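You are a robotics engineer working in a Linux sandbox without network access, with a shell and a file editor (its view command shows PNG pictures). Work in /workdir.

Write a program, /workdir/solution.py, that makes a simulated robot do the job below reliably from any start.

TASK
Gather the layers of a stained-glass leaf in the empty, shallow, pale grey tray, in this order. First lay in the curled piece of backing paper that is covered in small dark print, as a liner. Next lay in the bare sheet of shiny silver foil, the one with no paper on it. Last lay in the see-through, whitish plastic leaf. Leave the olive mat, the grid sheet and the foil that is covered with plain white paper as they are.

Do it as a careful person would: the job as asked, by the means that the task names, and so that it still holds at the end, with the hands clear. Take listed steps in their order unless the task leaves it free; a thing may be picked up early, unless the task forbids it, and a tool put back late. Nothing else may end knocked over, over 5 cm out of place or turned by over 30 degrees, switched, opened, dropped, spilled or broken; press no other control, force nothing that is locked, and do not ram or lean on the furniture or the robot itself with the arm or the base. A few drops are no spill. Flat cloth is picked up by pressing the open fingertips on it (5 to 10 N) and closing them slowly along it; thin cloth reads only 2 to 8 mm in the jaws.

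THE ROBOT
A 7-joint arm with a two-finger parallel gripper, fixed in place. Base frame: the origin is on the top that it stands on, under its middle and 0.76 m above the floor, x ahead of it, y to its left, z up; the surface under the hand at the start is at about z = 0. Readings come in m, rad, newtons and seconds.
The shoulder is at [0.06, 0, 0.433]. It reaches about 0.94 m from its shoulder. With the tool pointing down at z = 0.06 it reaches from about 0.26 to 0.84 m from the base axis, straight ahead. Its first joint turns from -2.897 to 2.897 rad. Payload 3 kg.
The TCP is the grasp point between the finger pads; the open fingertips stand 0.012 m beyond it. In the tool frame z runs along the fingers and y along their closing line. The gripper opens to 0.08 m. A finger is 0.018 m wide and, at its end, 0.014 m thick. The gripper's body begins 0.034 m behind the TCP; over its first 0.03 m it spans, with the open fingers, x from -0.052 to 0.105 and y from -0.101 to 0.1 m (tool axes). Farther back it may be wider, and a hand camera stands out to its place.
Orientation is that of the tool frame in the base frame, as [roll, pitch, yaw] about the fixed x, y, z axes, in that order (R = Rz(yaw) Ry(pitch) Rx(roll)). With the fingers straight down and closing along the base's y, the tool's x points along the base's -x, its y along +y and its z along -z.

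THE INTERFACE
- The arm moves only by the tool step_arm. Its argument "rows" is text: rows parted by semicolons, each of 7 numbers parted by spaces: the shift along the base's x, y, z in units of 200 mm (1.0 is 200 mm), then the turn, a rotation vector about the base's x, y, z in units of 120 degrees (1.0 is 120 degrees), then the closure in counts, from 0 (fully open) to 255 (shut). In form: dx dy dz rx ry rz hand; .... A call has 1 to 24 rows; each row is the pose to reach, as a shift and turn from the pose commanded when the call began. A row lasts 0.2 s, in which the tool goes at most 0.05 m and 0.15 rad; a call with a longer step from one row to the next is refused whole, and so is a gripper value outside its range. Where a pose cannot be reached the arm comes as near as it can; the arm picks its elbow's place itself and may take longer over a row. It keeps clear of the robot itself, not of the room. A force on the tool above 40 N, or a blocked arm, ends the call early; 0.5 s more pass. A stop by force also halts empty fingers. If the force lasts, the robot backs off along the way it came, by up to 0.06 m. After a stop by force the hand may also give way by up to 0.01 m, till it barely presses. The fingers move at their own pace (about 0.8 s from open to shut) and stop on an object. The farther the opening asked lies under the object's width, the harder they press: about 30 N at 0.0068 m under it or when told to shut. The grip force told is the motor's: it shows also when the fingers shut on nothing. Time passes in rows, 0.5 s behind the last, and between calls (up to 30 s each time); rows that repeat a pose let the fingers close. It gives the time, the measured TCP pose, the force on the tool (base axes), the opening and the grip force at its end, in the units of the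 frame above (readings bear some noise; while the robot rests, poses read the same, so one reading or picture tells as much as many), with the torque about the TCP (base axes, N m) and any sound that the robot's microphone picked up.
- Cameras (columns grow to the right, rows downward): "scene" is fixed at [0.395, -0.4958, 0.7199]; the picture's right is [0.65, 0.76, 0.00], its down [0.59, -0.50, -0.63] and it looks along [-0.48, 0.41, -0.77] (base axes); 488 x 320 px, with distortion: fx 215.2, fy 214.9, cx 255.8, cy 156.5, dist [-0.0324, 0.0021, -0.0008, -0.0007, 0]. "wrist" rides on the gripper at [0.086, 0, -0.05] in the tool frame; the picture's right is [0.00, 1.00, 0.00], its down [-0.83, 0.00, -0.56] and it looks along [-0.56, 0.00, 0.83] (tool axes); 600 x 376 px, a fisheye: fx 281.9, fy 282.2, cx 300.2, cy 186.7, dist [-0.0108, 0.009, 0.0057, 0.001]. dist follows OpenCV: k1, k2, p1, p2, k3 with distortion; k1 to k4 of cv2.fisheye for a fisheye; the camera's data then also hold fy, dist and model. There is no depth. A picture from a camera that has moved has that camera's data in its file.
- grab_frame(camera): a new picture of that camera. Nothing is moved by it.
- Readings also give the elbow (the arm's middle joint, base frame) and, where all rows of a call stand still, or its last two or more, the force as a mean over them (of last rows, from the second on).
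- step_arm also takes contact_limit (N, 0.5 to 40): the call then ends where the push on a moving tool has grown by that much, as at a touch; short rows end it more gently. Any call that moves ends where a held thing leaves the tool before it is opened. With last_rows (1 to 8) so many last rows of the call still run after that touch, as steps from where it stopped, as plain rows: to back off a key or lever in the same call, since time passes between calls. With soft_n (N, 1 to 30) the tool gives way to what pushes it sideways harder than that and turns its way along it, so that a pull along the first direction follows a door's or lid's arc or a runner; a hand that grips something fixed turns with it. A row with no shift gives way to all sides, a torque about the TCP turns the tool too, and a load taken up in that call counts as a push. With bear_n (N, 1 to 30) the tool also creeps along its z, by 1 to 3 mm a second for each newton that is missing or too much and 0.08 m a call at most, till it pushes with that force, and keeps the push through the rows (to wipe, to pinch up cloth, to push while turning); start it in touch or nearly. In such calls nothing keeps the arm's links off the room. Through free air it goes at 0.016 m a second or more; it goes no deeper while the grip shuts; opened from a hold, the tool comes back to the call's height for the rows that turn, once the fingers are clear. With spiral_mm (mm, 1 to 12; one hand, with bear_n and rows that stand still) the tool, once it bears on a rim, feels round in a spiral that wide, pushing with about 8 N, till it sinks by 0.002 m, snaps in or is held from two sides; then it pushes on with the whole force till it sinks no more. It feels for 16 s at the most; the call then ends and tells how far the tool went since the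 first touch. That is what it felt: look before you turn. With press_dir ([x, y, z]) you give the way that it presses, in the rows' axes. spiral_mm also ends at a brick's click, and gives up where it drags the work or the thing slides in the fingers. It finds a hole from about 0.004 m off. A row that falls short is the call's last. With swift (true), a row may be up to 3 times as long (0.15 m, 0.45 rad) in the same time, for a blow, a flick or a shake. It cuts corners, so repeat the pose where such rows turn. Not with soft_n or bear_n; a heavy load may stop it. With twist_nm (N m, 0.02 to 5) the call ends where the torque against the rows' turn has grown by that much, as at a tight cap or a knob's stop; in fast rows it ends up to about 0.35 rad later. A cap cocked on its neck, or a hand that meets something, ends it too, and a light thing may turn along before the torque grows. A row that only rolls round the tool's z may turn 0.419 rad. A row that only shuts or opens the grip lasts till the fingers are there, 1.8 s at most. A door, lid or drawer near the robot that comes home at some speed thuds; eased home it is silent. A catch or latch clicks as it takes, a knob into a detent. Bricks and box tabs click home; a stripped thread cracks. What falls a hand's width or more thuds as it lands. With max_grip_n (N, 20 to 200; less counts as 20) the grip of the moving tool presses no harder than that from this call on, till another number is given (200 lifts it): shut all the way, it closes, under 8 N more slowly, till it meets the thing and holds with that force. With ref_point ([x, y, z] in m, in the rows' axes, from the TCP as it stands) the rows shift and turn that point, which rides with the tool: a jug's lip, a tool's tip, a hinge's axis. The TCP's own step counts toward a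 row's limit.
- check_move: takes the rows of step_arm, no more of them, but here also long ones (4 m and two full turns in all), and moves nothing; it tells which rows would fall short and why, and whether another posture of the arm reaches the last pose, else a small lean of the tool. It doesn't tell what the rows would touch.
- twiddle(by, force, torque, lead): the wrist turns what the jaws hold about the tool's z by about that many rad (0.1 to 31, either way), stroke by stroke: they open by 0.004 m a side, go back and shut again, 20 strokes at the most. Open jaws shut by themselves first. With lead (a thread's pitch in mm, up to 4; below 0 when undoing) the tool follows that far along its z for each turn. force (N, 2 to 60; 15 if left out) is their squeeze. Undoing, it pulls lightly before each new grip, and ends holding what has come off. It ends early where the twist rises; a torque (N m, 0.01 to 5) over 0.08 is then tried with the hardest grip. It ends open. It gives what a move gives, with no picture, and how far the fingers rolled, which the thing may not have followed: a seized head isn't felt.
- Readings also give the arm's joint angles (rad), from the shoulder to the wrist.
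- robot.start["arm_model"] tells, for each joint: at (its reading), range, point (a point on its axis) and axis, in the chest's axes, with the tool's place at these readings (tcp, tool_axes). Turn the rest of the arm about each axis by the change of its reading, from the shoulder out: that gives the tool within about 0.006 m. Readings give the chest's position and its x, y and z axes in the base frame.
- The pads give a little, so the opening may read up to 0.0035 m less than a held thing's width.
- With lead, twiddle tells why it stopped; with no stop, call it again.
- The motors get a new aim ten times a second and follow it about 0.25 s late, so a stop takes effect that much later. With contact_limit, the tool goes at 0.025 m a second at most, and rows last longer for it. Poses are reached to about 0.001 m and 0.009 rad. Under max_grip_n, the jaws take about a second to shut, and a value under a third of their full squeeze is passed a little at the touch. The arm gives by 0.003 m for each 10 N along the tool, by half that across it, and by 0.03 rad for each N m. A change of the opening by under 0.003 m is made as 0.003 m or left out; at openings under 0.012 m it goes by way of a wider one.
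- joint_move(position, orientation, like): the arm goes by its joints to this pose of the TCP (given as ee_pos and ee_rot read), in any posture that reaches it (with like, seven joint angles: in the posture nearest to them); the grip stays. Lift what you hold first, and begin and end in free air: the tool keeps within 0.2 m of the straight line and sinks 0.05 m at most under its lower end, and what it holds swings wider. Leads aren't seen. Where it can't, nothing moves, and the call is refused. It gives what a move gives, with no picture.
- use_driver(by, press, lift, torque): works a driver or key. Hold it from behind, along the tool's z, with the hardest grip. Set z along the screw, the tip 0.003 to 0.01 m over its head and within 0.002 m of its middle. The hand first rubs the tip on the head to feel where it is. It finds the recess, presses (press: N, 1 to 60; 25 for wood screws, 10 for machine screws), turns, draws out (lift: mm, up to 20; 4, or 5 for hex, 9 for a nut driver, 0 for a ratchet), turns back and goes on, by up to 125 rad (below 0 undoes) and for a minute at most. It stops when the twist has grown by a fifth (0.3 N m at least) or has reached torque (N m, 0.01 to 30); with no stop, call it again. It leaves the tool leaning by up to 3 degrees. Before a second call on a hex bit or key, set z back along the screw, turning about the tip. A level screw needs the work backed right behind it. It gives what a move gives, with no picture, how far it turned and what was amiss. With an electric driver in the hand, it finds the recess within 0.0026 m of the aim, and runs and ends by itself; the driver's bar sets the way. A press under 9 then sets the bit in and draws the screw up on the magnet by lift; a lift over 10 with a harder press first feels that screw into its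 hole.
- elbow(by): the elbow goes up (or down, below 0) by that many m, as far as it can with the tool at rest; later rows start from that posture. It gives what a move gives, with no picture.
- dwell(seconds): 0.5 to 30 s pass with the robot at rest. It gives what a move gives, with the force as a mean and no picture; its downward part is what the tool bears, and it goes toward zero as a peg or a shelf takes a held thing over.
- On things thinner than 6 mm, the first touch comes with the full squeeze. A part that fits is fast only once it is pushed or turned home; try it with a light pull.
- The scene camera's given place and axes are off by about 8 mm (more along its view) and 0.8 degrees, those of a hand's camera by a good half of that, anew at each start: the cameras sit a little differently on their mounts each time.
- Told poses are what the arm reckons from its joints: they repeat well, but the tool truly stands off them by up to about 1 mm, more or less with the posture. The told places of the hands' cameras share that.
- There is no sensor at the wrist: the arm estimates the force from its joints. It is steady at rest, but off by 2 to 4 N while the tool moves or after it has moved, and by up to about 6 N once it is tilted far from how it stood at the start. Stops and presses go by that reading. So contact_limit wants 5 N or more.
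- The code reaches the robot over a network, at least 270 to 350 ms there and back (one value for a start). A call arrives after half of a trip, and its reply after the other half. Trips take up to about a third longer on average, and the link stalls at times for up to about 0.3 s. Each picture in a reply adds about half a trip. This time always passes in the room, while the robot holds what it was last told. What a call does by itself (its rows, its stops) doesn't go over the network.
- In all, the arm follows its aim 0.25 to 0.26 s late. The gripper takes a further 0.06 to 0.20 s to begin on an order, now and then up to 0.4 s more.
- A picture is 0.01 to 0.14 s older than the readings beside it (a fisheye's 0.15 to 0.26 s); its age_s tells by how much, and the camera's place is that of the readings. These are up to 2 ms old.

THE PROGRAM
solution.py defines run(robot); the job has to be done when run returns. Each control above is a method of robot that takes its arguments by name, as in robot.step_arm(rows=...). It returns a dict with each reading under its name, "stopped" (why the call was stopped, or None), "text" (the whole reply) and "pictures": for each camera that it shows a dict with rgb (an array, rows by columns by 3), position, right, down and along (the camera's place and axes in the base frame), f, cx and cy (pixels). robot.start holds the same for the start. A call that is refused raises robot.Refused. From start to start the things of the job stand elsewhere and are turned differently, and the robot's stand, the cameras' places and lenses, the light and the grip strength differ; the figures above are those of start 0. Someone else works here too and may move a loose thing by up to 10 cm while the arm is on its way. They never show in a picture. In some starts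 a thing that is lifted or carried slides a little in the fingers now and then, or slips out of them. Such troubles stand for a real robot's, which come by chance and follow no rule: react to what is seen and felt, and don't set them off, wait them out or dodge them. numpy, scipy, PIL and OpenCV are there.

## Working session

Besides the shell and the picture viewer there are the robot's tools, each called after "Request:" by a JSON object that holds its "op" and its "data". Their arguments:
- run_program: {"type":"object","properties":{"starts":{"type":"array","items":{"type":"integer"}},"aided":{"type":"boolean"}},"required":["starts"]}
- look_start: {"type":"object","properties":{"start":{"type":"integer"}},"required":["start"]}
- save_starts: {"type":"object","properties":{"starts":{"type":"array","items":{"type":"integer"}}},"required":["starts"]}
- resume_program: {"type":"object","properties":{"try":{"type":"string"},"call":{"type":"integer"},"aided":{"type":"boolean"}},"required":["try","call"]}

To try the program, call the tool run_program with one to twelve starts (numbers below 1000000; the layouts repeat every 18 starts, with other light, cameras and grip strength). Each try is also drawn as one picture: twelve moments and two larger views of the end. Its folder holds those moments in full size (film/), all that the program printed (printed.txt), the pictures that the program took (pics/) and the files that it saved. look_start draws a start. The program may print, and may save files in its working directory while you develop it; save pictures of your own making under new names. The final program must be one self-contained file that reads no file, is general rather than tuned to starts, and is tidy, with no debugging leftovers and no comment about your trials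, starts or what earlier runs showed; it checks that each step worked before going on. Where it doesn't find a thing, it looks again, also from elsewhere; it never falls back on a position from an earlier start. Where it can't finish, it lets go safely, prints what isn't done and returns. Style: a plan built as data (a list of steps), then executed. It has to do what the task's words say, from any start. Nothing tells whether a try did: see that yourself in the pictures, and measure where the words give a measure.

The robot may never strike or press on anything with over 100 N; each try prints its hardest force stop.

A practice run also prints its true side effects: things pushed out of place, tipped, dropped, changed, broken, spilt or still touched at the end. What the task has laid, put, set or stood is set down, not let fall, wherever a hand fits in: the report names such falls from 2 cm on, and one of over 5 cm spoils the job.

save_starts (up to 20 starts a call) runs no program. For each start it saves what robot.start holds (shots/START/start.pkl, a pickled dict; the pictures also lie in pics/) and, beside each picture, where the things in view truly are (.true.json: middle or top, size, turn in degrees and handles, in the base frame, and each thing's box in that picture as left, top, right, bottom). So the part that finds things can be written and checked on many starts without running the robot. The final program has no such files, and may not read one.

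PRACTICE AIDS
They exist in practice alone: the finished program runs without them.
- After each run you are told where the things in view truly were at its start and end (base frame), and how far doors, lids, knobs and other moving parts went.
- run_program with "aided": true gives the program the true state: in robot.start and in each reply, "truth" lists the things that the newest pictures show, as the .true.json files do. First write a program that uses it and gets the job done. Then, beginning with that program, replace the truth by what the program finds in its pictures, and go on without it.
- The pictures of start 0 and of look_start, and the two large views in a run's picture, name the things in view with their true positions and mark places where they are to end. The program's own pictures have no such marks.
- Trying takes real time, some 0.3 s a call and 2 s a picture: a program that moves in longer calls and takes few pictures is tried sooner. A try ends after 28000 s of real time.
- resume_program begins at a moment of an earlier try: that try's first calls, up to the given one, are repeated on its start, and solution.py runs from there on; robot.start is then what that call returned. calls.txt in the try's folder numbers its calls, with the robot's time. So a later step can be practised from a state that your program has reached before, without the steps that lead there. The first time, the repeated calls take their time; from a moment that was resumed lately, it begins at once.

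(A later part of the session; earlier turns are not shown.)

```bash
cd /workdir; ls; ls runs | tail -20; wc -l src/*.py; cat src/a_head.py src/b_geo.py src/b_geo2.py
```

```text
__pycache__
dev
per
pics
runs
shots
solution.py
src
src_bak1
src_bak2
start0
035_start228
036_start228
037_start228
038_start228
044_start200
044_start202
044_start213
044_start215
045_start114
045_start212
045_start215
045_start237
046_start114
046_start215
046_start235
046_start237
046_start439
046_start465
046_start478
046_start491
   43 src/a_head.py
  146 src/b_geo.py
   52 src/b_geo2.py
  192 src/c_find.py
  216 src/d_hand.py
  261 src/e_layers.py
   65 src/f_plan.py
  975 total
"""Lay the printed backing paper, the bare foil and the clear leaf into the tray, in that order.

Everything is found in pictures of the wrist camera, redrawn as charts seen from straight above.
Lengths are in metres and angles in degrees. The hand always points down; its yaw is the direction
in which its camera looks, and its jaws close across that direction.
"""
import itertools
from collections import Counter, namedtuple
from contextlib import suppress
from dataclasses import dataclass

import cv2
import numpy as np
from scipy.optimize import least_squares
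from scipy.spatial.transform import Rotation

# The things.
TRAY_SIZE, TRAY_INSIDE, TRAY_HEIGHT = (0.19, 0.18), (0.176, 0.176), 0.022
PRINT_SIZE, CURL_WIDTH, CURL_HEIGHT = (0.068, 0.094), 0.033, 0.009
FOIL_SIZE = (0.14, 0.10)
LEAF_RADIUS = 0.033

# The robot.
OPEN = 0.08
FINGERTIP = 0.012                     # how far the fingertips stand below the TCP
SHOULDER = np.array([0.06, 0.0])
REACH = (0.27, 0.7)                   # from the shoulder's axis, with the hand raised to look
AHEAD = 90.0                          # the yaw that looks across the table
HOME = (0.36, 0.30), 0.3, AHEAD       # a pose well clear of everything
UPRIGHT = [0.8, -0.1, 0.0, 2.6, 0.0, 0.7, -0.8]     # the joint angles there, with the elbow up

# The way home for a forearm that lies behind the robot's mast: back round it, and over the shoulder.
ROUND_THE_MAST = [((-0.30, 0.38), 0.3, 0), ((-0.43, 0.14), 0.35, 60), ((-0.25, -0.04), 0.6, 90),
                  ((0.24, 0.06), 0.68, 90), HOME]

# Where the hand goes to look over the table, with its yaw.
SURVEY_HEIGHT, TRAY_VIEW_HEIGHT = 0.27, 0.17
LOOKOUTS = [((0.20, 0.42), 90), ((0.36, 0.22), 150), ((0.42, 0.10), 90), ((0.45, 0.15), 20),
            ((0.55, 0.00), 90), ((0.50, 0.32), 70), ((0.28, 0.40), 130), ((0.05, 0.38), 90)]

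RETRIES = 5                           # for each thing


# ---------------------------------------------------------------- geometry

def unit(angle):
    return np.array([np.cos(np.radians(angle)), np.sin(np.radians(angle))])


def nearest_turn(angle, wanted, period):
    """The angle that is equal to `angle` but for whole periods and lies nearest to `wanted`."""
    return angle + period * round((wanted - angle) / period)


@dataclass
class Pose:
    """Where a flat thing lies, and how well the picture bears that out: from 1 on, it is believed."""
    centre: np.ndarray
    angle: float = 0.0
    rating: float = 0.0

    def at(self, along, across):
        return self.centre + along * unit(self.angle) + across * unit(self.angle + 90)

    def rated(self, factor):
        return Pose(self.centre, self.angle, self.rating * factor)

    def offset(self, point):
        return (point - self.centre) @ np.column_stack([unit(self.angle), unit(self.angle + 90)])

    def covers(self, point, size):
        """Whether a point lies in the rectangle of that size round this pose."""
        return np.all(abs(self.offset(point)) <= np.divide(size, 2), axis=-1)


class View:
    """A picture of the fisheye. `mount` shifts and turns the told camera, in its own axes."""

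    def __init__(self, picture, mount):
        self.picture, self.mount = picture, mount

    def camera(self, mount=None):
        mount = self.mount if mount is None else mount
        axes = np.column_stack([self.picture[key] for key in ("right", "down", "along")])
        eye = self.picture["position"] + axes @ mount[:3]
        return eye, axes @ Rotation.from_rotvec(mount[3:]).as_matrix()

    def rays(self, points):
        eye, axes = self.camera()
        return (points - eye) @ axes

    def on_table(self, rays, mount=None):
        eye, axes = self.camera(mount)
        ways = rays @ axes.T
        return eye[:2] - ways[..., :2] * eye[2] / ways[..., 2:]

    def middle(self):
        return self.on_table(np.array([0.0, -0.1, 1.0]))

    def sample(self, points, whole=False):
        """The colours at a grid of points, and which are in sight: in front of the fingers, or `whole`."""
        picture, k = self.picture, self.picture["dist"]
        x, y, z = np.moveaxis(self.rays(points), -1, 0)
        aside = np.hypot(x, y) + 1e-12
        angle = np.minimum(np.arctan2(aside, z), 1.3)
        scale = angle * np.polyval([k[3], k[2], k[1], k[0], 1], angle ** 2) / aside
        column = (picture["cx"] + picture["f"] * x * scale).astype("f")
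        row = (picture["cy"] + picture["fy"] * y * scale).astype("f")
        rows, columns = picture["rgb"].shape[:2]
        seen = (angle < 1.02) & (column > 1) & (column < columns - 2) & (row > 1)
        colours = cv2.remap(picture["rgb"], column, row, cv2.INTER_CUBIC, borderMode=cv2.BORDER_REPLICATE)
        return colours, seen & (row < rows * (0.95 if whole else 0.69))

    def shows(self, pose, size):
        """Whether all of a rectangle on the table is in sight."""
        corners = [[[*pose.at(x * size[0], y * size[1]), 0.0] for x in (-0.5, 0.5)] for y in (-0.5, 0.5)]
        return bool(self.sample(np.array(corners))[1].all())


class Chart:
    """A level plane as seen from above, in logarithms, so that shade and colour cast drop out."""

    def __init__(self, view, centre, radius, height=0.0, step=0.001, whole=False):
        self.centre, self.step, self.half = np.array(centre, float), step, round(radius / step)
        ticks = np.arange(-self.half, self.half + 1) * step
        x, y = np.meshgrid(centre[0] + ticks, centre[1] + ticks)
        colours, self.seen = view.sample(np.dstack([x, y, np.full_like(x, height)]), whole)
        red, green, blue = np.moveaxis(np.log(colours.astype("f") + 4), -1, 0)
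        self.light = (red + green + blue) / 3
        self.blue = self.smooth(blue - red, 0.001)
        self.pink = self.smooth(red - green, 0.001)

    def points(self, pixels):
        return self.centre + (np.asarray(pixels) - self.half) * self.step

    def places(self):
        return self.points(np.dstack(np.indices(self.light.shape)[::-1]))

    def smooth(self, layer, sigma):
        return cv2.GaussianBlur(layer.astype("f"), (0, 0), sigma / self.step)

    def disc(self, diameter):
        size = 2 * round(diameter / self.step / 2) + 1
        return cv2.getStructuringElement(cv2.MORPH_ELLIPSE, (size, size))

    def morph(self, layer, operation, diameter):
        return cv2.morphologyEx(layer.astype("f"), operation, self.disc(diameter))

    def mean(self, layer, pose, size):
        return layer[pose.covers(self.places(), size)].mean()

    def usual(self, layer, percentile=50):
        return np.percentile(layer[self.seen], percentile) if self.seen.any() else 0.0

    def pale(self):
        """Where the chart shows something white or grey."""
        coloured = np.hypot(self.blue - self.usual(self.blue), self.pink - self.usual(self.pink)) > 0.16
        return self.seen & ~coloured & (self.light > self.usual(self.light, 75) - 0.9)

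    def best_pose(self, layers, angles, rate, step):
        """Try a pattern at every place and angle.

        rate(mean, *layers) rates the pattern for all places at once; mean(layer, along, across)
        is the mean of a layer over that box, in the pattern's own axes.
        """
        shrink, half = self.step / step, int(self.half * self.step / step)
        size = (2 * half + 1,) * 2
        layers = [self.smooth(layer, step / 2) for layer in layers]

        def mean(layer, along, across):
            box = [2 * round((high - low) / step / 2 - 0.5) + 1 for low, high in (along, across)]
            shift = np.array([[1, 0, -sum(along) / 2 / step], [0, 1, -sum(across) / 2 / step]])
            return cv2.warpAffine(cv2.blur(layer, box, borderType=cv2.BORDER_CONSTANT), shift, size)

        best = Pose(self.centre, 0.0, -np.inf)
        for angle in angles:
            turn = cv2.getRotationMatrix2D((self.half, self.half), float(angle), shrink)
            turn[:, 2] += half - self.half
            ratings = rate(mean, *(cv2.warpAffine(layer, turn, size) for layer in layers))
            _, rating, _, pixel = cv2.minMaxLoc(ratings)
            if rating > best.rating:
                best = Pose(Pose(self.centre, angle).at(*(np.array(pixel) - half) * step), float(angle), rating)
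        return best


def ramp(value, low, high):
    return np.clip((value - low) / (high - low), 0, 1).astype("f")


# ---------------------------------------------------------------- the camera's true mount

def match_patches(first, second, reach, half=12):
    """Points of the table that two charts both show: where each of the two puts them."""
    a, b = (chart.smooth(chart.light, 0.001) - chart.smooth(chart.light, 0.005) for chart in (first, second))
    side = 2 * (half + reach) + 1
    shared = cv2.erode((first.seen & second.seen).astype("u1"), np.ones((side, side), "u1"), borderValue=0)
    shared &= cv2.erode(first.pale().astype("u1"), np.ones((2 * half + 1,) * 2, "u1"))
    corners = cv2.goodFeaturesToTrack(np.clip(a, -0.08, 0.08), 250, 0.01, 10, mask=shared, blockSize=9)
    pairs = []
    for x, y in [] if corners is None else corners[:, 0].astype(int):
        wide = half + reach
        fit = cv2.matchTemplate(b[y - wide:y + wide + 1, x - wide:x + wide + 1],
                                a[y - half:y + half + 1, x - half:x + half + 1], cv2.TM_CCOEFF_NORMED)
        _, best, _, (column, row) = cv2.minMaxLoc(fit)
        if best < 0.7 or not (0 < column < 2 * reach and 0 < row < 2 * reach):
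            continue
        before = np.array([fit[row, column - 1], fit[row - 1, column]])
        after = np.array([fit[row, column + 1], fit[row + 1, column]])
        shift = np.array([column, row]) - reach + (after - before) / (2 * (2 * best - after - before) + 1e-9)
        fit[max(row - 2, 0):row + 3, max(column - 2, 0):column + 3] = -1
        if fit.max() < best - 0.08:
            pairs.append([(x, y), (x, y) + shift])
    points = first.points(np.reshape(pairs, (-1, 2, 2)))
    return np.moveaxis(np.dstack([points, np.zeros((len(points), 2))]), 1, 0)


def fit_mount(views, mount, centre):
    """Set `mount` so that the views agree about the table. Gives the number of points that agree."""
    for reach, tolerance in ((16, 0.002), (6, 0.0006), (6, 0.0004)):
        charts = [Chart(view, centre, 0.3) for view in views]
        matches = []
        for (one, first), (other, second) in itertools.combinations(zip(views, charts), 2):
            here, there = match_patches(first, second, reach)
            eyes = one.camera()[0], other.camera()[0]
            parallax = (here - eyes[0])[:, :2] / eyes[0][2] - (there - eyes[1])[:, :2] / eyes[1][2]
            parallax /= np.linalg.norm(parallax, axis=1, keepdims=True) + 1e-9
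            matches.append((one, one.rays(here), other, other.rays(there), parallax))

        def misfits(guess):
            # A raised point strays only along its parallax, so the two parts are weighed apart.
            parts = [guess / np.repeat([0.007, 0.014], 3)]
            for one, here, other, there, parallax in matches:
                stray = (one.on_table(here, guess) - other.on_table(there, guess)) / tolerance
                parts += [np.sum(stray * parallax, axis=1), np.sum(stray * parallax[:, ::-1] * [1, -1], axis=1)]
            return np.concatenate(parts)

        result = least_squares(misfits, mount, loss="cauchy", x_scale=0.003)
        mount[:] = result.x
    return np.count_nonzero(abs(result.fun[6:]) < 1.5) // 2
```

```bash
cd /workdir; cat src/c_find.py
```

```text
# ---------------------------------------------------------------- finding the things

def span(length, middle=0.0):
    return middle - length / 2, middle + length / 2


def oriented(axis, across, along):
    """A box that lies `across` the given axis of a pattern and `along` the other."""
    return (tuple(sorted(across)), along)[::1 - 2 * axis]


def filled(mean, layer, size, margin=0.012):
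    """How evenly a layer fills a rectangle, less how much of it there is beside the rectangle."""
    halves = [((-side / 2, 0), (0, side / 2)) for side in size]
    inside = np.array([mean(layer, *box) for box in itertools.product(*halves)])
    beside = np.array([mean(layer, *oriented(axis, span(margin, sign * (size[axis] + margin) / 2), span(size[1 - axis])))
                       for axis, sign in itertools.product((0, 1), (1, -1))])
    return (inside.mean(0) + inside.min(0) - beside.mean(0) - beside.max(0)) / 2


def outlined(mean, layers, box):
    """How much of a box's outline is a step in the layers."""
    total = 0
    for axis in (0, 1):
        before, after = (oriented(axis, (0, sign * 0.003), span(0.008)) for sign in (-1, 1))
        steps = np.tanh(sum(abs(mean(layer, *after) - mean(layer, *before)) for layer in layers))
        total = total + sum(mean(steps, *oriented(axis, span(0.001, at), box[1 - axis])) for at in box[axis]) / 4
    return total


def near(angle):
    return angle + np.arange(-7, 8)


def find_tray(view, centre, radius):
    """The tray is bluer than the table and ends in a thin bright rim."""
    def layers(chart):
        pale = chart.pale()
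        rim = ramp(chart.morph(chart.light, cv2.MORPH_TOPHAT, 0.008), 0.03, 0.12)
        return [chart.blue * pale, pale, rim * chart.seen]

    def rate(mean, blue, pale, rim):
        total = 0
        for axis, sign in itertools.product((0, 1), (1, -1)):
            inner, outer = (oriented(axis, span(0.009, side * sign * 0.007), span(0.012)) for side in (-1, 1))
            shares = mean(pale, *inner) + 1e-6, mean(pale, *outer) + 1e-6
            rise = ramp(mean(blue, *inner) / shares[0] - mean(blue, *outer) / shares[1], 0.01, 0.05)
            line = mean(rim, *oriented(axis, span(0.003), span(0.012))) - mean(rim, *inner)
            wall = rise * (np.minimum(*shares) > 0.6) * (0.3 + 0.7 * ramp(line, 0.0, 0.7))
            place = span(0.001, sign * (TRAY_SIZE[axis] / 2 - 0.001))
            total = total + mean(wall, *oriented(axis, place, span(TRAY_SIZE[1 - axis]))) / 4
        return total

    chart = Chart(view, centre, radius + 0.14, TRAY_HEIGHT, whole=True)
    rough = chart.best_pose(layers(chart), range(0, 180, 3), rate, 0.003)
    chart = Chart(view, rough.centre, 0.16, TRAY_HEIGHT, whole=True)
    fine = chart.best_pose(layers(chart), np.r_[near(rough.angle), near(rough.angle + 90)], rate, 0.001)
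    return fine.rated(1 / 0.3)


def ground(chart):
    """The brightness with thin dark strokes taken out."""
    return chart.morph(chart.light, cv2.MORPH_CLOSE, 0.006)


def ink(chart):
    """Thin, dark, colourless strokes on an even pale ground."""
    blank = ground(chart)
    even = chart.morph(blank, cv2.MORPH_GRADIENT, 0.006) < 0.15
    bright = blank > chart.usual(chart.light, 75) - 0.5
    colour = abs(chart.blue - chart.smooth(chart.blue, 0.005))
    return ramp(blank - chart.light - 2 * colour, 0.04, 0.14) * chart.pale() * even * bright


def find_paper(view, centre, radius):
    """The pose of the printed face, pointing away from the blank curl along one of its long sides."""
    def rate_face(mean, strokes):
        return filled(mean, strokes, PRINT_SIZE)

    def rate_whole(mean, strokes, light, blue, curl_light, curl_blue):
        face = span(PRINT_SIZE[0]), span(PRINT_SIZE[1])
        curl = span(CURL_WIDTH, -(PRINT_SIZE[0] + CURL_WIDTH) / 2), face[1]
        return (3 * rate_face(mean, strokes) + outlined(mean, (light, blue), face)
                + outlined(mean, (curl_light, curl_blue), curl))

    chart = Chart(view, centre, radius + 0.07, 0.001)
    rough = chart.best_pose([ink(chart)], range(0, 180, 6), rate_face, 0.003)
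    low, high = (Chart(view, rough.centre, 0.11, height) for height in (0.001, CURL_HEIGHT))
    layers = [ink(low), ground(low) / 0.2, low.blue / 0.05, ground(high) / 0.2, high.blue / 0.05]
    fine = low.best_pose(layers, np.r_[near(rough.angle), near(rough.angle + 180)], rate_whole, 0.001)
    one_sheet = ramp(ground(low)[fine.covers(low.places(), (0.05, 0.06))].std(), 0.08, 0.055)
    return Pose(fine.centre, fine.angle, rough.rating / 0.12 * one_sheet * view.shows(fine, PRINT_SIZE))


def find_foil(view, centre, radius):
    """The bare foil is a whole rectangle of glints and shades."""
    def glitter(chart):
        blank, white = chart.morph(chart.light, cv2.MORPH_CLOSE, 0.004), chart.usual(chart.light, 75)
        lightest, darkest = (chart.morph(blank, way, 0.012) for way in (cv2.MORPH_DILATE, cv2.MORPH_ERODE))
        relief = chart.morph(blank, cv2.MORPH_TOPHAT, 0.02) + chart.morph(blank, cv2.MORPH_BLACKHAT, 0.02)
        return ramp(relief, 0.05, 0.2) * chart.pale() * (lightest > white - 0.15) * (darkest > white - 0.7)

    def rate_glitter(mean, spots):
        return filled(mean, spots, FOIL_SIZE)

    def rate_whole(mean, spots, light, blue):
        return rate_glitter(mean, spots) + outlined(mean, (light, blue), [span(side) for side in FOIL_SIZE])

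    chart = Chart(view, centre, radius + 0.1)
    rough = chart.best_pose([glitter(chart)], range(0, 180, 6), rate_glitter, 0.003)
    chart = Chart(view, rough.centre, 0.15)
    layers = [glitter(chart), chart.light / 0.2, chart.blue / 0.05]
    fine = chart.best_pose(layers, range(0, 180, 2), rate_whole, 0.002)
    fine = chart.best_pose(layers, near(fine.angle), rate_whole, 0.001)
    return Pose(fine.centre, fine.angle, rough.rating / 0.3 * view.shows(fine, FOIL_SIZE))


def veins(chart):
    """How far thin bright lines stand out."""
    return chart.morph(chart.smooth(chart.light, 0.0007), cv2.MORPH_TOPHAT, 0.008)


def patches(mean, layer, count, distance, size):
    """A layer's means over square patches that stand in a circle."""
    places = [distance * unit(angle) for angle in np.arange(count) * 360 / count]
    return np.array([mean(layer, span(size, x), span(size, y)) for x, y in places])


def cluttered(chart):
    """Where there are hard edges or colours, and so no bare table."""
    return (chart.morph(chart.light, cv2.MORPH_GRADIENT, 0.008) > 0.3) | ~chart.pale()


def find_leaf(view, centre, radius, tray):
    """On the table, the leaf is a round patch of faint veins, a little lighter and bluer than the wood."""
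    def rate(mean, *layers):
        blue, light, lines, rough = (patches(mean, layer, 4, 0.012, 0.016) for layer in layers)
        blue_ring, light_ring, lines_ring, rough_ring = (patches(mean, layer, 12, 0.04, 0.01) for layer in layers)
        bluer = blue.min(0) - blue_ring
        bare = (ramp(bluer, 0.005, 0.022) * (bluer < 0.08) * ramp(lines.min(0) - lines_ring, -0.003, 0.003)
                * ramp(rough_ring, 0.4, 0.1))
        lighter = light.mean(0) - np.median(light_ring[:6] + light_ring[6:], axis=0) / 2
        return (np.sort(bare, axis=0)[3:6].mean(0) * ramp(lighter, 0.0, 0.02) * ramp(lighter, 0.3, 0.2)
                * ramp(rough.max(0), 0.3, 0.05))

    chart = Chart(view, centre, radius + 0.05)
    rough = cluttered(chart) | tray.covers(chart.places(), TRAY_INSIDE)
    leaf = chart.best_pose([chart.blue, chart.light, veins(chart), rough], [0], rate, 0.002)
    chart = Chart(view, leaf.centre, 0.055, step=0.0005)
    places = chart.places()
    for _ in range(8):
        away = np.linalg.norm(places - leaf.centre, axis=-1)
        tint = chart.blue - np.percentile(chart.blue[(away > 0.036) & (away < 0.046)], 40)
        weight = ramp(tint, 0.01, 0.025) * (away < LEAF_RADIUS) + 1e-9
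        leaf.centre = np.tensordot(weight, places, 2) / weight.sum()
    lines = veins(chart)
    drawn = (lines > 0.6 * np.percentile(lines[away < 0.025], 85)) & (tint > 0.005) & (away < LEAF_RADIUS + 0.003)
    drawn = chart.morph(drawn, cv2.MORPH_CLOSE, 0.003).astype("u1")
    _, labels, stats, _ = cv2.connectedComponentsWithStats(drawn)
    if len(stats) > 1:
        middle, size = cv2.minEnclosingCircle(places[labels == 1 + stats[1:, cv2.CC_STAT_AREA].argmax()].astype("f") * 1000)
        if abs(size / 1000 - LEAF_RADIUS) < 0.004:
            leaf.centre = np.array(middle) / 1000
    return leaf.rated(1 / 0.45)


def find_foil_in_tray(view, tray, earlier_view, earlier_tray):
    """Against the tray's floor, the foil is a plain grey patch that was not there before."""
    def plain(chart, tray):
        floor = tray.covers(chart.places(), np.subtract(TRAY_INSIDE, 0.01))
        grey = ramp(np.percentile(chart.blue[floor], 85) - chart.blue, 0.012, 0.03) * floor
        return grey * ramp(chart.smooth(ink(chart), 0.004), 0.1, 0.03)

    def rate(mean, patch):
        return sum(mean(patch, *(span(side * share) for side in FOIL_SIZE)) for share in (0.6, 0.8, 1.0)) / 3

    chart, earlier = Chart(view, tray.centre, 0.13, 0.005), Chart(earlier_view, earlier_tray.centre, 0.13, 0.005)
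    patch = plain(chart, tray) * (1 - plain(earlier, earlier_tray))
    return chart.best_pose([patch], tray.angle + np.array([0, 90]), rate, 0.002).rated(1 / 0.3)


def find_leaf_in_tray(view, tray, earlier_view, earlier_tray):
    """On the foil, the leaf is a round patch of bright veins that were not there before."""
    def rate(mean, lines):
        return patches(mean, lines, 4, 0.012, 0.02).mean(0) - patches(mean, lines, 12, 0.04, 0.01).mean(0)

    chart, earlier = Chart(view, tray.centre, 0.13, 0.008), Chart(earlier_view, earlier_tray.centre, 0.13, 0.008)
    known = chart.morph(chart.smooth(ramp(veins(earlier), 0.03, 0.1), 0.002) > 0.3, cv2.MORPH_DILATE, 0.016)
    lines = ramp(veins(chart), 0.03, 0.1) * (1 - known) * tray.covers(chart.places(), np.subtract(TRAY_INSIDE, 0.01))
    return chart.best_pose([lines], [0], rate, 0.002).rated(1 / 0.15)
```

```bash
cd /workdir; cat src/d_hand.py src/e_layers.py src/f_plan.py
```

```text
# ---------------------------------------------------------------- the arm and its camera

class Setback(Exception):
    """A step did not work."""


class Hand:
    """The gripper, moved to whole poses. `aim` is its commanded x, y, z, yaw and opening."""

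    def __init__(self, robot):
        self.robot, self.reading, self.roll = robot, robot.start, 0.0
        self.aim = np.array([0.0, 0.0, 0.0, AHEAD, self.reading["gripper_width"]])
        self.adopt()

    def adopt(self):
        """Go on from the measured pose."""
        self.turn = Rotation.from_euler("xyz", self.reading["ee_rot"])
        yaw = self.turn.as_euler("ZXY", degrees=True)[0]
        self.aim[:4] = *self.reading["ee_pos"], nearest_turn(yaw, self.aim[3], 360)

    def pose(self):
        return Pose(self.aim[:2].copy(), self.aim[3])

    def height(self):
        return self.reading["ee_pos"][2]

    def turn_for(self, yaw):
        return Rotation.from_euler("ZXY", [yaw, self.roll, 180], degrees=True)

    def rows(self, aims):
        lines = []
        for *place, yaw, opening in aims:
            shift = (place - self.aim[:3]) / 0.2
            turn = (self.turn_for(yaw) * self.turn.inv()).as_rotvec(degrees=True) / 120
            counts = round(255 * np.clip(1 - opening / OPEN, 0, 1))
            lines.append(" ".join(f"{value:.5f}" for value in (*shift, *turn)) + f" {counts}")
        return "; ".join(lines)

    def reaches(self, way):
        aims = [[*xy, z, yaw, self.aim[4]] for xy, z, yaw in way]
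        return "would fall short" not in self.robot.check_move(rows=self.rows(aims))

    def send(self, aims, options):
        self.reading = self.robot.step_arm(rows=self.rows(aims), **options)
        jaws_moved = aims[-1][4] != self.aim[4]
        self.aim, self.turn = aims[-1].copy(), self.turn_for(aims[-1][3])
        done = not self.reading["stopped"] and "out of reach" not in self.reading["text"]
        if not done or "bear_n" in options:
            self.adopt()
        if not done and jaws_moved:
            self.aim[4] = self.reading["gripper_width"]
        return done

    def move(self, xy=(None, None), z=None, yaw=None, opening=None, step=0.04, rows=1, **options):
        """Go straight there, in at least so many rows. Tells whether the arm got through."""
        goal = np.array([now if new is None else new for now, new in zip(self.aim, (*xy, z, yaw, opening))])
        way = goal - self.aim
        count = int(np.ceil(max(rows, np.linalg.norm(way[:3]) / step, abs(way[3]) / 6.5)))
        aims = np.linspace(self.aim, goal, count + 1)[1:]
        return all(self.send(aims[first:first + 24], options) for first in range(0, count, 24))

    def go(self, *goal, **options):
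        """A move that has to get through."""
        if not self.move(*goal, **options):
            raise Setback(self.reading["stopped"] or "the place is out of reach")

    def swing(self, xy, z, yaw, like):
        """Go there by the joints, into the posture nearest to the given one."""
        orientation = self.turn_for(yaw).as_euler("xyz").tolist()
        self.reading = self.robot.joint_move(position=[*xy, z], orientation=orientation, like=like)
        self.adopt()
        if self.reading["stopped"]:
            raise Setback(self.reading["stopped"])

    def persist(self, *goal, **options):
        """A small move on the table, taken up again where the jolt of a fingertip or a sheet stops it."""
        if not any(self.move(*goal, **options) for _ in range(3)):
            self.go(*goal, **options)

    def lower(self, z):
        """Go straight down, gently enough to stop on whatever may be in the way. A late touch is eased off."""
        if self.move(z=z, step=0.005, contact_limit=10):
            return
        if self.height() > z + 0.004:
            raise Setback(self.reading["stopped"] or "the place is out of reach")
        self.go(z=self.height() + 0.001)

    def press(self, give):
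        """Set the fingertips on what lies just under them, so that the arm gives by that much."""
        for _ in range(8):
            if abs(self.height() - give - self.aim[2]) < 0.0005:
                return
            self.move(z=self.height() - give, step=0.002)
        raise Setback("the fingertips do not come to rest")

    def stroke(self, give, *goal, **options):
        """Move with the fingertips pressed on a sheet, pressing anew where a jolt stops the arm."""
        for _ in range(4):
            self.press(give)
            if self.move(*goal, **options):
                return
        raise Setback("the fingertips do not slide")

    def lift_off(self):
        """Leave the table slowly, and go on from the pose that is measured in free air."""
        self.persist(z=self.height() + 0.013, step=0.004)
        self.adopt()
        self.roll = 0.0

    def rise(self, z):
        """Go straight up to at least that height."""
        if self.height() < 0.04:
            self.lift_off()
        self.roll = 0.0
        self.move(z=max(self.aim[2], z), step=0.02)


class Bench:
    """What the robot knows of the table, and how it looks for things there."""

    def __init__(self, robot):
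        self.robot, self.hand = robot, Hand(robot)
        self.mount, self.views = np.zeros(6), []
        self.tray = None

    def look(self, *pose):
        if pose:
            self.hand.go(*pose)
        self.hand.move()
        return View(self.robot.grab_frame(camera="wrist")["pictures"]["wrist"], self.mount)

    def look_at(self, centre, z, yaw=AHEAD):
        outward = centre - 0.01 * unit(yaw) - SHOULDER
        return self.look(SHOULDER + outward * np.clip(np.linalg.norm(outward), *REACH) / np.linalg.norm(outward), z, yaw)

    def straighten(self):
        """With its elbow swung aside, the arm loses reach and its forearm needs more room."""
        if abs(self.hand.reading["joint angles"][2]) > 0.6:
            self.hand.rise(SURVEY_HEIGHT)
            for pose in next(filter(self.hand.reaches, ([HOME], ROUND_THE_MAST)), [HOME]):
                self.hand.move(*pose)
            with suppress(self.robot.Refused):
                self.hand.swing(*HOME, UPRIGHT)

    def survey(self):
        """Look over the table, and learn from the overlaps how the camera truly sits."""
        self.hand.go(z=SURVEY_HEIGHT, opening=OPEN)
        self.views, self.mount[:] = [], 0.0
        for xy, yaw in LOOKOUTS:
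            self.views.append(self.look(xy, SURVEY_HEIGHT, yaw))
            middle = np.mean([view.middle() for view in self.views], axis=0)
            if len(self.views) >= 4 and fit_mount(self.views, self.mount, middle) >= 50:
                return
        raise Setback("the views of the table do not agree")

    def sightings(self, find):
        """Where a thing may be: by the survey, and then by new looks from every lookout."""
        def search(view):
            return find(view, view.middle(), 0.35)

        yield max(map(search, self.views), key=lambda pose: pose.rating)
        for xy, yaw in LOOKOUTS:
            yield search(self.look(xy, SURVEY_HEIGHT, yaw))

    def locate(self, find, heights, last=None):
        """Find a thing and make sure of it from the given heights. Gives its pose and the last view."""
        yaws = itertools.cycle((AHEAD, AHEAD - 45, AHEAD, AHEAD + 45))
        for pose in itertools.chain([last] if last else [], self.sightings(find)):
            if pose.rating < 1:
                continue
            yaw = next(yaws)
            for z in heights:
                view = self.look_at(pose.centre, z, yaw)
                pose = find(view, pose.centre, 0.12)
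                if pose.rating < 1:
                    self.hand.go(z=heights[0])
                    break
            else:
                return pose, view
        raise Setback("it is nowhere to be seen")

    def sight_tray(self):
        tray = next((pose for pose in self.sightings(find_tray) if pose.rating >= 1.3), None)
        if not tray:
            raise Setback("it is nowhere to be seen")
        self.note_tray(tray)

    def locate_tray(self):
        """Look down into the tray. Gives that view."""
        tray, view = self.locate(find_tray, [TRAY_VIEW_HEIGHT], self.tray)
        self.note_tray(tray)
        return view

    def note_tray(self, tray):
        self.tray = Pose(tray.centre, nearest_turn(tray.angle, self.tray.angle if self.tray else AHEAD, 90), tray.rating)

    def tray_stays(self, view):
        """Whether a view bears out that the tray stands about where it did."""
        tray = find_tray(view, self.tray.centre, 0.12)
        stays = tray.rating > 0.6 and np.linalg.norm(tray.centre - self.tray.centre) < 0.015
        if stays:
            self.note_tray(tray)
        return stays

    def tray_holds(self, pose, size):
        """Whether all of a rectangle lies within the tray."""
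        corners = [pose.at(x * size[0], y * size[1]) for x, y in itertools.product((-0.5, 0.5), repeat=2)]
        return bool(self.tray.covers(np.array(corners), TRAY_INSIDE).all())

    def recover(self):
        return self.straighten

    def give_up(self):
        """Looking leaves nothing in the hand."""


# ---------------------------------------------------------------- the layers

class Layer:
    """A sheet on its way into the tray.

    `pose` is where it was last seen. `grip` is the hand's pose where it took the sheet, for as long
    as the sheet may be in the jaws, and `goal` the hand's pose for laying it in. `spot` is where it
    came to lie, in the tray's axes.
    """

    way_out = np.zeros(2)

    def __init__(self, bench, below=None):
        self.bench, self.hand, self.below = bench, bench.hand, below
        self.pose = self.view = self.grip = self.goal = self.tray = self.spot = None
        self.doubted = False

    def locate(self):
        self.bench.straighten()
        self.pose, self.view = self.bench.locate(self.find, self.look_heights, self.pose)

    def reach_down(self, grip, opening, z):
        self.hand.go(grip.centre, 0.06, grip.angle, opening)
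        self.hand.lower(z)
        self.grip = grip

    def left_behind(self, view):
        return self.find(view, self.pose.centre, 0.1).rating >= 0.5

    def pick_up(self):
        self.grasp()
        self.hand.persist(self.hand.pose().centre + self.way_out, self.carry_height, step=0.02)
        view = self.bench.look()
        if self.left_behind(view) or not self.in_hand(view):
            raise Setback("it did not come along")

    def carry(self):
        """Bring the sheet over its place, following the tray if that has been moved."""
        for _ in range(4):
            self.goal = self.goal_in(self.bench.tray)
            self.hand.go(self.goal.centre, yaw=self.goal.angle)
            view = self.bench.look(self.goal.centre, self.carry_height)
            if not self.in_hand(view):
                raise Setback("it does not show in the hand")
            if self.bench.tray_stays(view):
                self.goal = self.goal_in(self.bench.tray)
                return
            self.hand.go(z=TRAY_VIEW_HEIGHT)
            self.bench.locate_tray()
        raise Setback("the tray does not stay in sight")

    def set_down(self, pose):
        self.hand.go(pose.centre, yaw=pose.angle, step=0.02)
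        self.hand.lower(self.release_height)
        self.release()
        self.grip = None

    def lay(self):
        """Let go only after a last look at the tray. One doubt is settled from higher up."""
        self.hand.go(self.goal.centre, yaw=self.goal.angle, step=0.02)
        self.hand.lower(self.last_look_height)
        if not self.doubted and not self.bench.tray_stays(self.bench.look()):
            self.doubted = True
            raise Setback("the tray does not show where it stood")
        self.set_down(self.goal)

    def withdraw(self):
        self.hand.rise(0.07)
        self.hand.go(z=max(self.hand.aim[2], 0.1), opening=OPEN)

    def lies_in_tray(self):
        self.withdraw()
        self.view = self.bench.locate_tray()
        self.tray = self.bench.tray
        pose = self.find_in_tray()
        self.spot = self.tray.offset(pose.centre) if pose else None
        return pose is not None

    def check(self):
        if not self.lies_in_tray():
            self.goal = None
            raise Setback("it does not show there")

    def recover(self):
        """Get clear after a setback, and give the step to go on with. In doubt, the jaws open low down."""
        self.hand.rise(self.carry_height)
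        if self.grip:
            view = self.bench.look()
            if not self.left_behind(view):
                if self.in_hand(view):
                    return self.carry
                self.set_down(self.goal or self.grip)
        self.withdraw()
        carried, self.grip, self.goal = self.goal, None, None
        return self.check if carried and self.lies_in_tray() else self.locate

    def give_up(self):
        """Lay the sheet back where it came from."""
        self.hand.rise(self.carry_height)
        if self.grip:
            self.set_down(Pose(self.grip.centre + self.way_out, self.grip.angle))
        self.withdraw()
        self.hand.go(z=TRAY_VIEW_HEIGHT)


class Paper(Layer):
    """The paper is taken by its curl, which stands up from the table."""

    find = staticmethod(find_paper)
    look_heights, carry_height, last_look_height, release_height = (0.18, 0.13), 0.105, 0.03, 0.021
    way_out = np.array([0.02, 0.0])
    on_curl = (-0.0465, -0.029)

    def grip_on(self, face):
        return Pose(face.at(*self.on_curl), nearest_turn(face.angle + 90, AHEAD, 180))

    def draw_near(self):
        """Where the curl lies too near the robot, hook one finger behind it and draw the paper out."""
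        for _ in range(3):
            grip = self.grip_on(self.pose)
            if self.hand.reaches([(grip.centre, z, grip.angle) for z in (0.06, 0.019)]):
                return
            yaw = self.pose.angle + 158
            hook = Pose(self.pose.at(-0.078, 0.0) - OPEN / 2 * unit(yaw + 90), self.pose.angle)
            self.hand.go(hook.at(0.04, 0.0), 0.07, yaw, OPEN)
            self.hand.go(hook.centre, 0.035, step=0.02)
            self.hand.lower(0.018)
            self.hand.go(hook.at(0.036, -0.004), step=0.005)
            self.hand.go(z=0.04, step=0.01)
            self.locate()
        raise Setback("its curl stays out of reach")

    def grasp(self):
        self.reach_down(self.grip_on(self.pose), 0.055, 0.019)
        self.hand.persist(opening=0.006, rows=12)
        self.hand.lift_off()

    def in_hand(self, view):
        """Print shows just before the pad on whose side the face lay."""
        hand, side = self.hand.pose(), np.sign(self.grip.offset(self.pose.centre)[1])
        chart = Chart(view, hand.centre, 0.04, self.hand.height() - FINGERTIP, 0.0005, whole=True)
        before_pad = Pose(hand.at(-0.014, 0.012 * side), hand.angle)
        return chart.mean(ground(chart) - chart.light, before_pad, (0.012, 0.022)) > 0.035

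    def goal_in(self, tray):
        """The curl goes to the near side, which leaves the flat face for the other layers."""
        face = Pose(tray.at(0.002, -0.002), tray.angle)
        return Pose(face.at(*self.on_curl), nearest_turn(face.angle + self.grip.angle - self.pose.angle, AHEAD, 360))

    def release(self):
        self.hand.persist(opening=0.043, rows=8)

    def find_in_tray(self):
        face = find_paper(self.view, self.tray.centre, 0.08)
        whole = Pose(face.at(-CURL_WIDTH / 2, 0.0), face.angle)
        inside = self.bench.tray_holds(whole, np.add(PRINT_SIZE, (CURL_WIDTH, 0.0)) - 0.02)
        return face if face.rating >= 0.8 and inside else None


class Foil(Layer):
    """The foil is pinched up in a pleat, which is smoothed out again in the tray."""

    find = staticmethod(find_foil)
    look_heights, carry_height, last_look_height, release_height = (0.17, 0.17), 0.1, 0.05, 0.02

    def grasp(self):
        self.reach_down(Pose(self.pose.centre, nearest_turn(self.pose.angle + 90, AHEAD, 180)), 0.066, 0.015)
        self.hand.stroke(0.0028, opening=0.0, rows=12)
        self.hand.lift_off()

    def in_hand(self, view):
        """The pleat keeps the jaws from shutting."""
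        return 0.0007 < self.hand.reading["gripper_width"] < 0.008

    def goal_in(self, tray):
        """The foil goes on the paper's face, clear of the curl and of the tray's walls."""
        room = np.subtract(TRAY_INSIDE, FOIL_SIZE[::-1]) / 2 - 0.012
        return Pose(tray.at(*np.clip(self.below.spot + [0.016, 0.0], -room, room)), tray.angle)

    def release(self):
        self.hand.persist(z=0.0175)
        self.hand.persist(opening=0.012, rows=2)

    def smooth(self):
        """Press the fingertips on both sides of the pleat and draw them apart."""
        self.hand.move(rows=8, bear_n=9)
        for opening in (0.03, 0.05):
            self.hand.move(opening=opening, rows=5, bear_n=9)

    def find_in_tray(self):
        foil = find_foil_in_tray(self.view, self.tray, self.below.view, self.below.tray)
        return foil if foil.rating >= 1 else None


class Leaf(Layer):
    """One finger stands on the table; the other slides the leaf against it, until it arches between them."""

    look_heights, carry_height, last_look_height, release_height = (0.17, 0.11), 0.065, 0.045, 0.036

    def find(self, view, centre, radius):
        return find_leaf(view, centre, radius, self.bench.tray)

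    def draw_clear(self):
        """Where the leaf lies against the tray, draw it away under the fingertips."""
        tray, half = self.bench.tray, np.divide(TRAY_SIZE, 2)
        for _ in range(2):
            away = self.pose.centre - tray.at(*np.clip(tray.offset(self.pose.centre), -half, half))
            gap = np.linalg.norm(away) - LEAF_RADIUS
            if gap > 0.006:
                return
            leaf = Pose(self.pose.centre, np.degrees(np.arctan2(away[1], away[0])))
            self.hand.go(leaf.at(0.008, 0.0), 0.06, nearest_turn(leaf.angle, AHEAD, 180), 0.014)
            self.hand.lower(0.015)
            self.hand.stroke(0.0025, leaf.at(0.022 - gap, 0.0), step=0.004)
            self.withdraw()
            self.locate()

    def free_side(self):
        """The direction in which a finger has room on the table beside the leaf, within the arm's reach."""
        chart = Chart(self.view, self.pose.centre, 0.07)
        taken = cluttered(chart) | self.bench.tray.covers(chart.places(), np.add(TRAY_SIZE, 0.004))

        def hindrance(side):
            finger = Pose(self.pose.centre + (LEAF_RADIUS + 0.01) * unit(side), side)
            return chart.mean(taken, finger, (0.02, 0.024)) + abs(side) / 500

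        for side in sorted(range(-120, 181, 15), key=hindrance):
            if self.hand.reaches([(self.pose.centre, 0.06, 90 + side / 2), (self.pose.centre, 0.01, 90 + side)]):
                return side
        raise Setback("it lies out of reach")

    def grasp(self):
        leaf = Pose(self.pose.centre, self.free_side())
        self.hand.roll = 0.9        # so that the standing finger touches first and the leaf cannot pass under it
        self.reach_down(Pose(leaf.at(0.0075, 0.0), leaf.angle + 90), 0.054, 0.015)
        self.hand.move(rows=6, bear_n=9)
        self.hand.persist(leaf.at(0.0195, 0.0), opening=0.024, rows=5, bear_n=9)
        self.hand.lift_off()

    def in_hand(self, view):
        """Veins show somewhere between the pads."""
        hand = self.hand.pose()
        chart = Chart(view, hand.centre, 0.05, self.hand.height(), 0.0005, whole=True)
        lines = veins(chart)
        return any(chart.mean(lines, Pose(hand.at(along, 0.0), hand.angle), (0.012, 0.014)) > 0.03
                   for along in np.arange(-0.012, 0.025, 0.006))

    def goal_in(self, tray):
        """The leaf goes on the middle of the foil."""
        return Pose(tray.at(*self.below.spot), tray.angle)

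    def release(self):
        """Lay the leaf down about its hanging edge; then only the finger at its other edge gives way."""
        self.hand.persist(self.hand.pose().at(0.0, -0.01), 0.022, step=0.003)
        self.hand.persist(self.hand.pose().at(0.0, -0.013), opening=0.05, rows=8)

    def find_in_tray(self):
        leaf = find_leaf_in_tray(self.view, self.tray, self.below.view, self.below.tray)
        return leaf if leaf.rating >= 1 and self.bench.tray_holds(leaf, (LEAF_RADIUS * 1.4,) * 2) else None


# ---------------------------------------------------------------- the plan

Step = namedtuple("Step", "words owner action")


def build_plan(bench):
    paper = Paper(bench)
    foil = Foil(bench, below=paper)
    leaf = Leaf(bench, below=foil)
    return [
        Step("bring the elbow up", bench, bench.straighten),
        Step("look over the table", bench, bench.survey),
        Step("find the tray", bench, bench.sight_tray),

        Step("find the printed paper", paper, paper.locate),
        Step("bring the paper within reach", paper, paper.draw_near),
        Step("pick up the paper", paper, paper.pick_up),
        Step("carry the paper to the tray", paper, paper.carry),
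        Step("lay the paper in", paper, paper.lay),
        Step("see the paper lie in the tray", paper, paper.check),

        Step("find the bare foil", foil, foil.locate),
        Step("pick up the foil", foil, foil.pick_up),
        Step("carry the foil to the tray", foil, foil.carry),
        Step("lay the foil in", foil, foil.lay),
        Step("smooth the foil out", foil, foil.smooth),
        Step("see the foil lie in the tray", foil, foil.check),

        Step("find the plastic leaf", leaf, leaf.locate),
        Step("draw the leaf clear of the tray", leaf, leaf.draw_clear),
        Step("pick up the leaf", leaf, leaf.pick_up),
        Step("carry the leaf to the tray", leaf, leaf.carry),
        Step("lay the leaf in", leaf, leaf.lay),
        Step("see the leaf lie in the tray", leaf, leaf.check),
    ]


def execute(plan, troubles):
    """Work through the plan, taking up again after a setback. Gives the steps that are left."""
    actions, setbacks = [step.action for step in plan], Counter()
    index, recovering = 0, False
    while index < len(plan) and setbacks[plan[index].owner] <= RETRIES:
        step = plan[index]
        try:
            if recovering:
                index, recovering = actions.index(step.owner.recover()), False
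            else:
                step.action()
                index += 1
        except troubles as trouble:
            print(f"Could not {step.words}: {trouble}")
            setbacks[step.owner] += 1
            recovering = True
    return plan[index:]


def run(robot):
    bench, troubles = Bench(robot), (Setback, robot.Refused)
    left = execute(build_plan(bench), troubles)
    if not left:
        print("The paper, the foil and the leaf lie in the tray.")
        return
    with suppress(*troubles):
        left[0].owner.give_up()
    print("Not done:", "; ".join(step.words for step in left))
```

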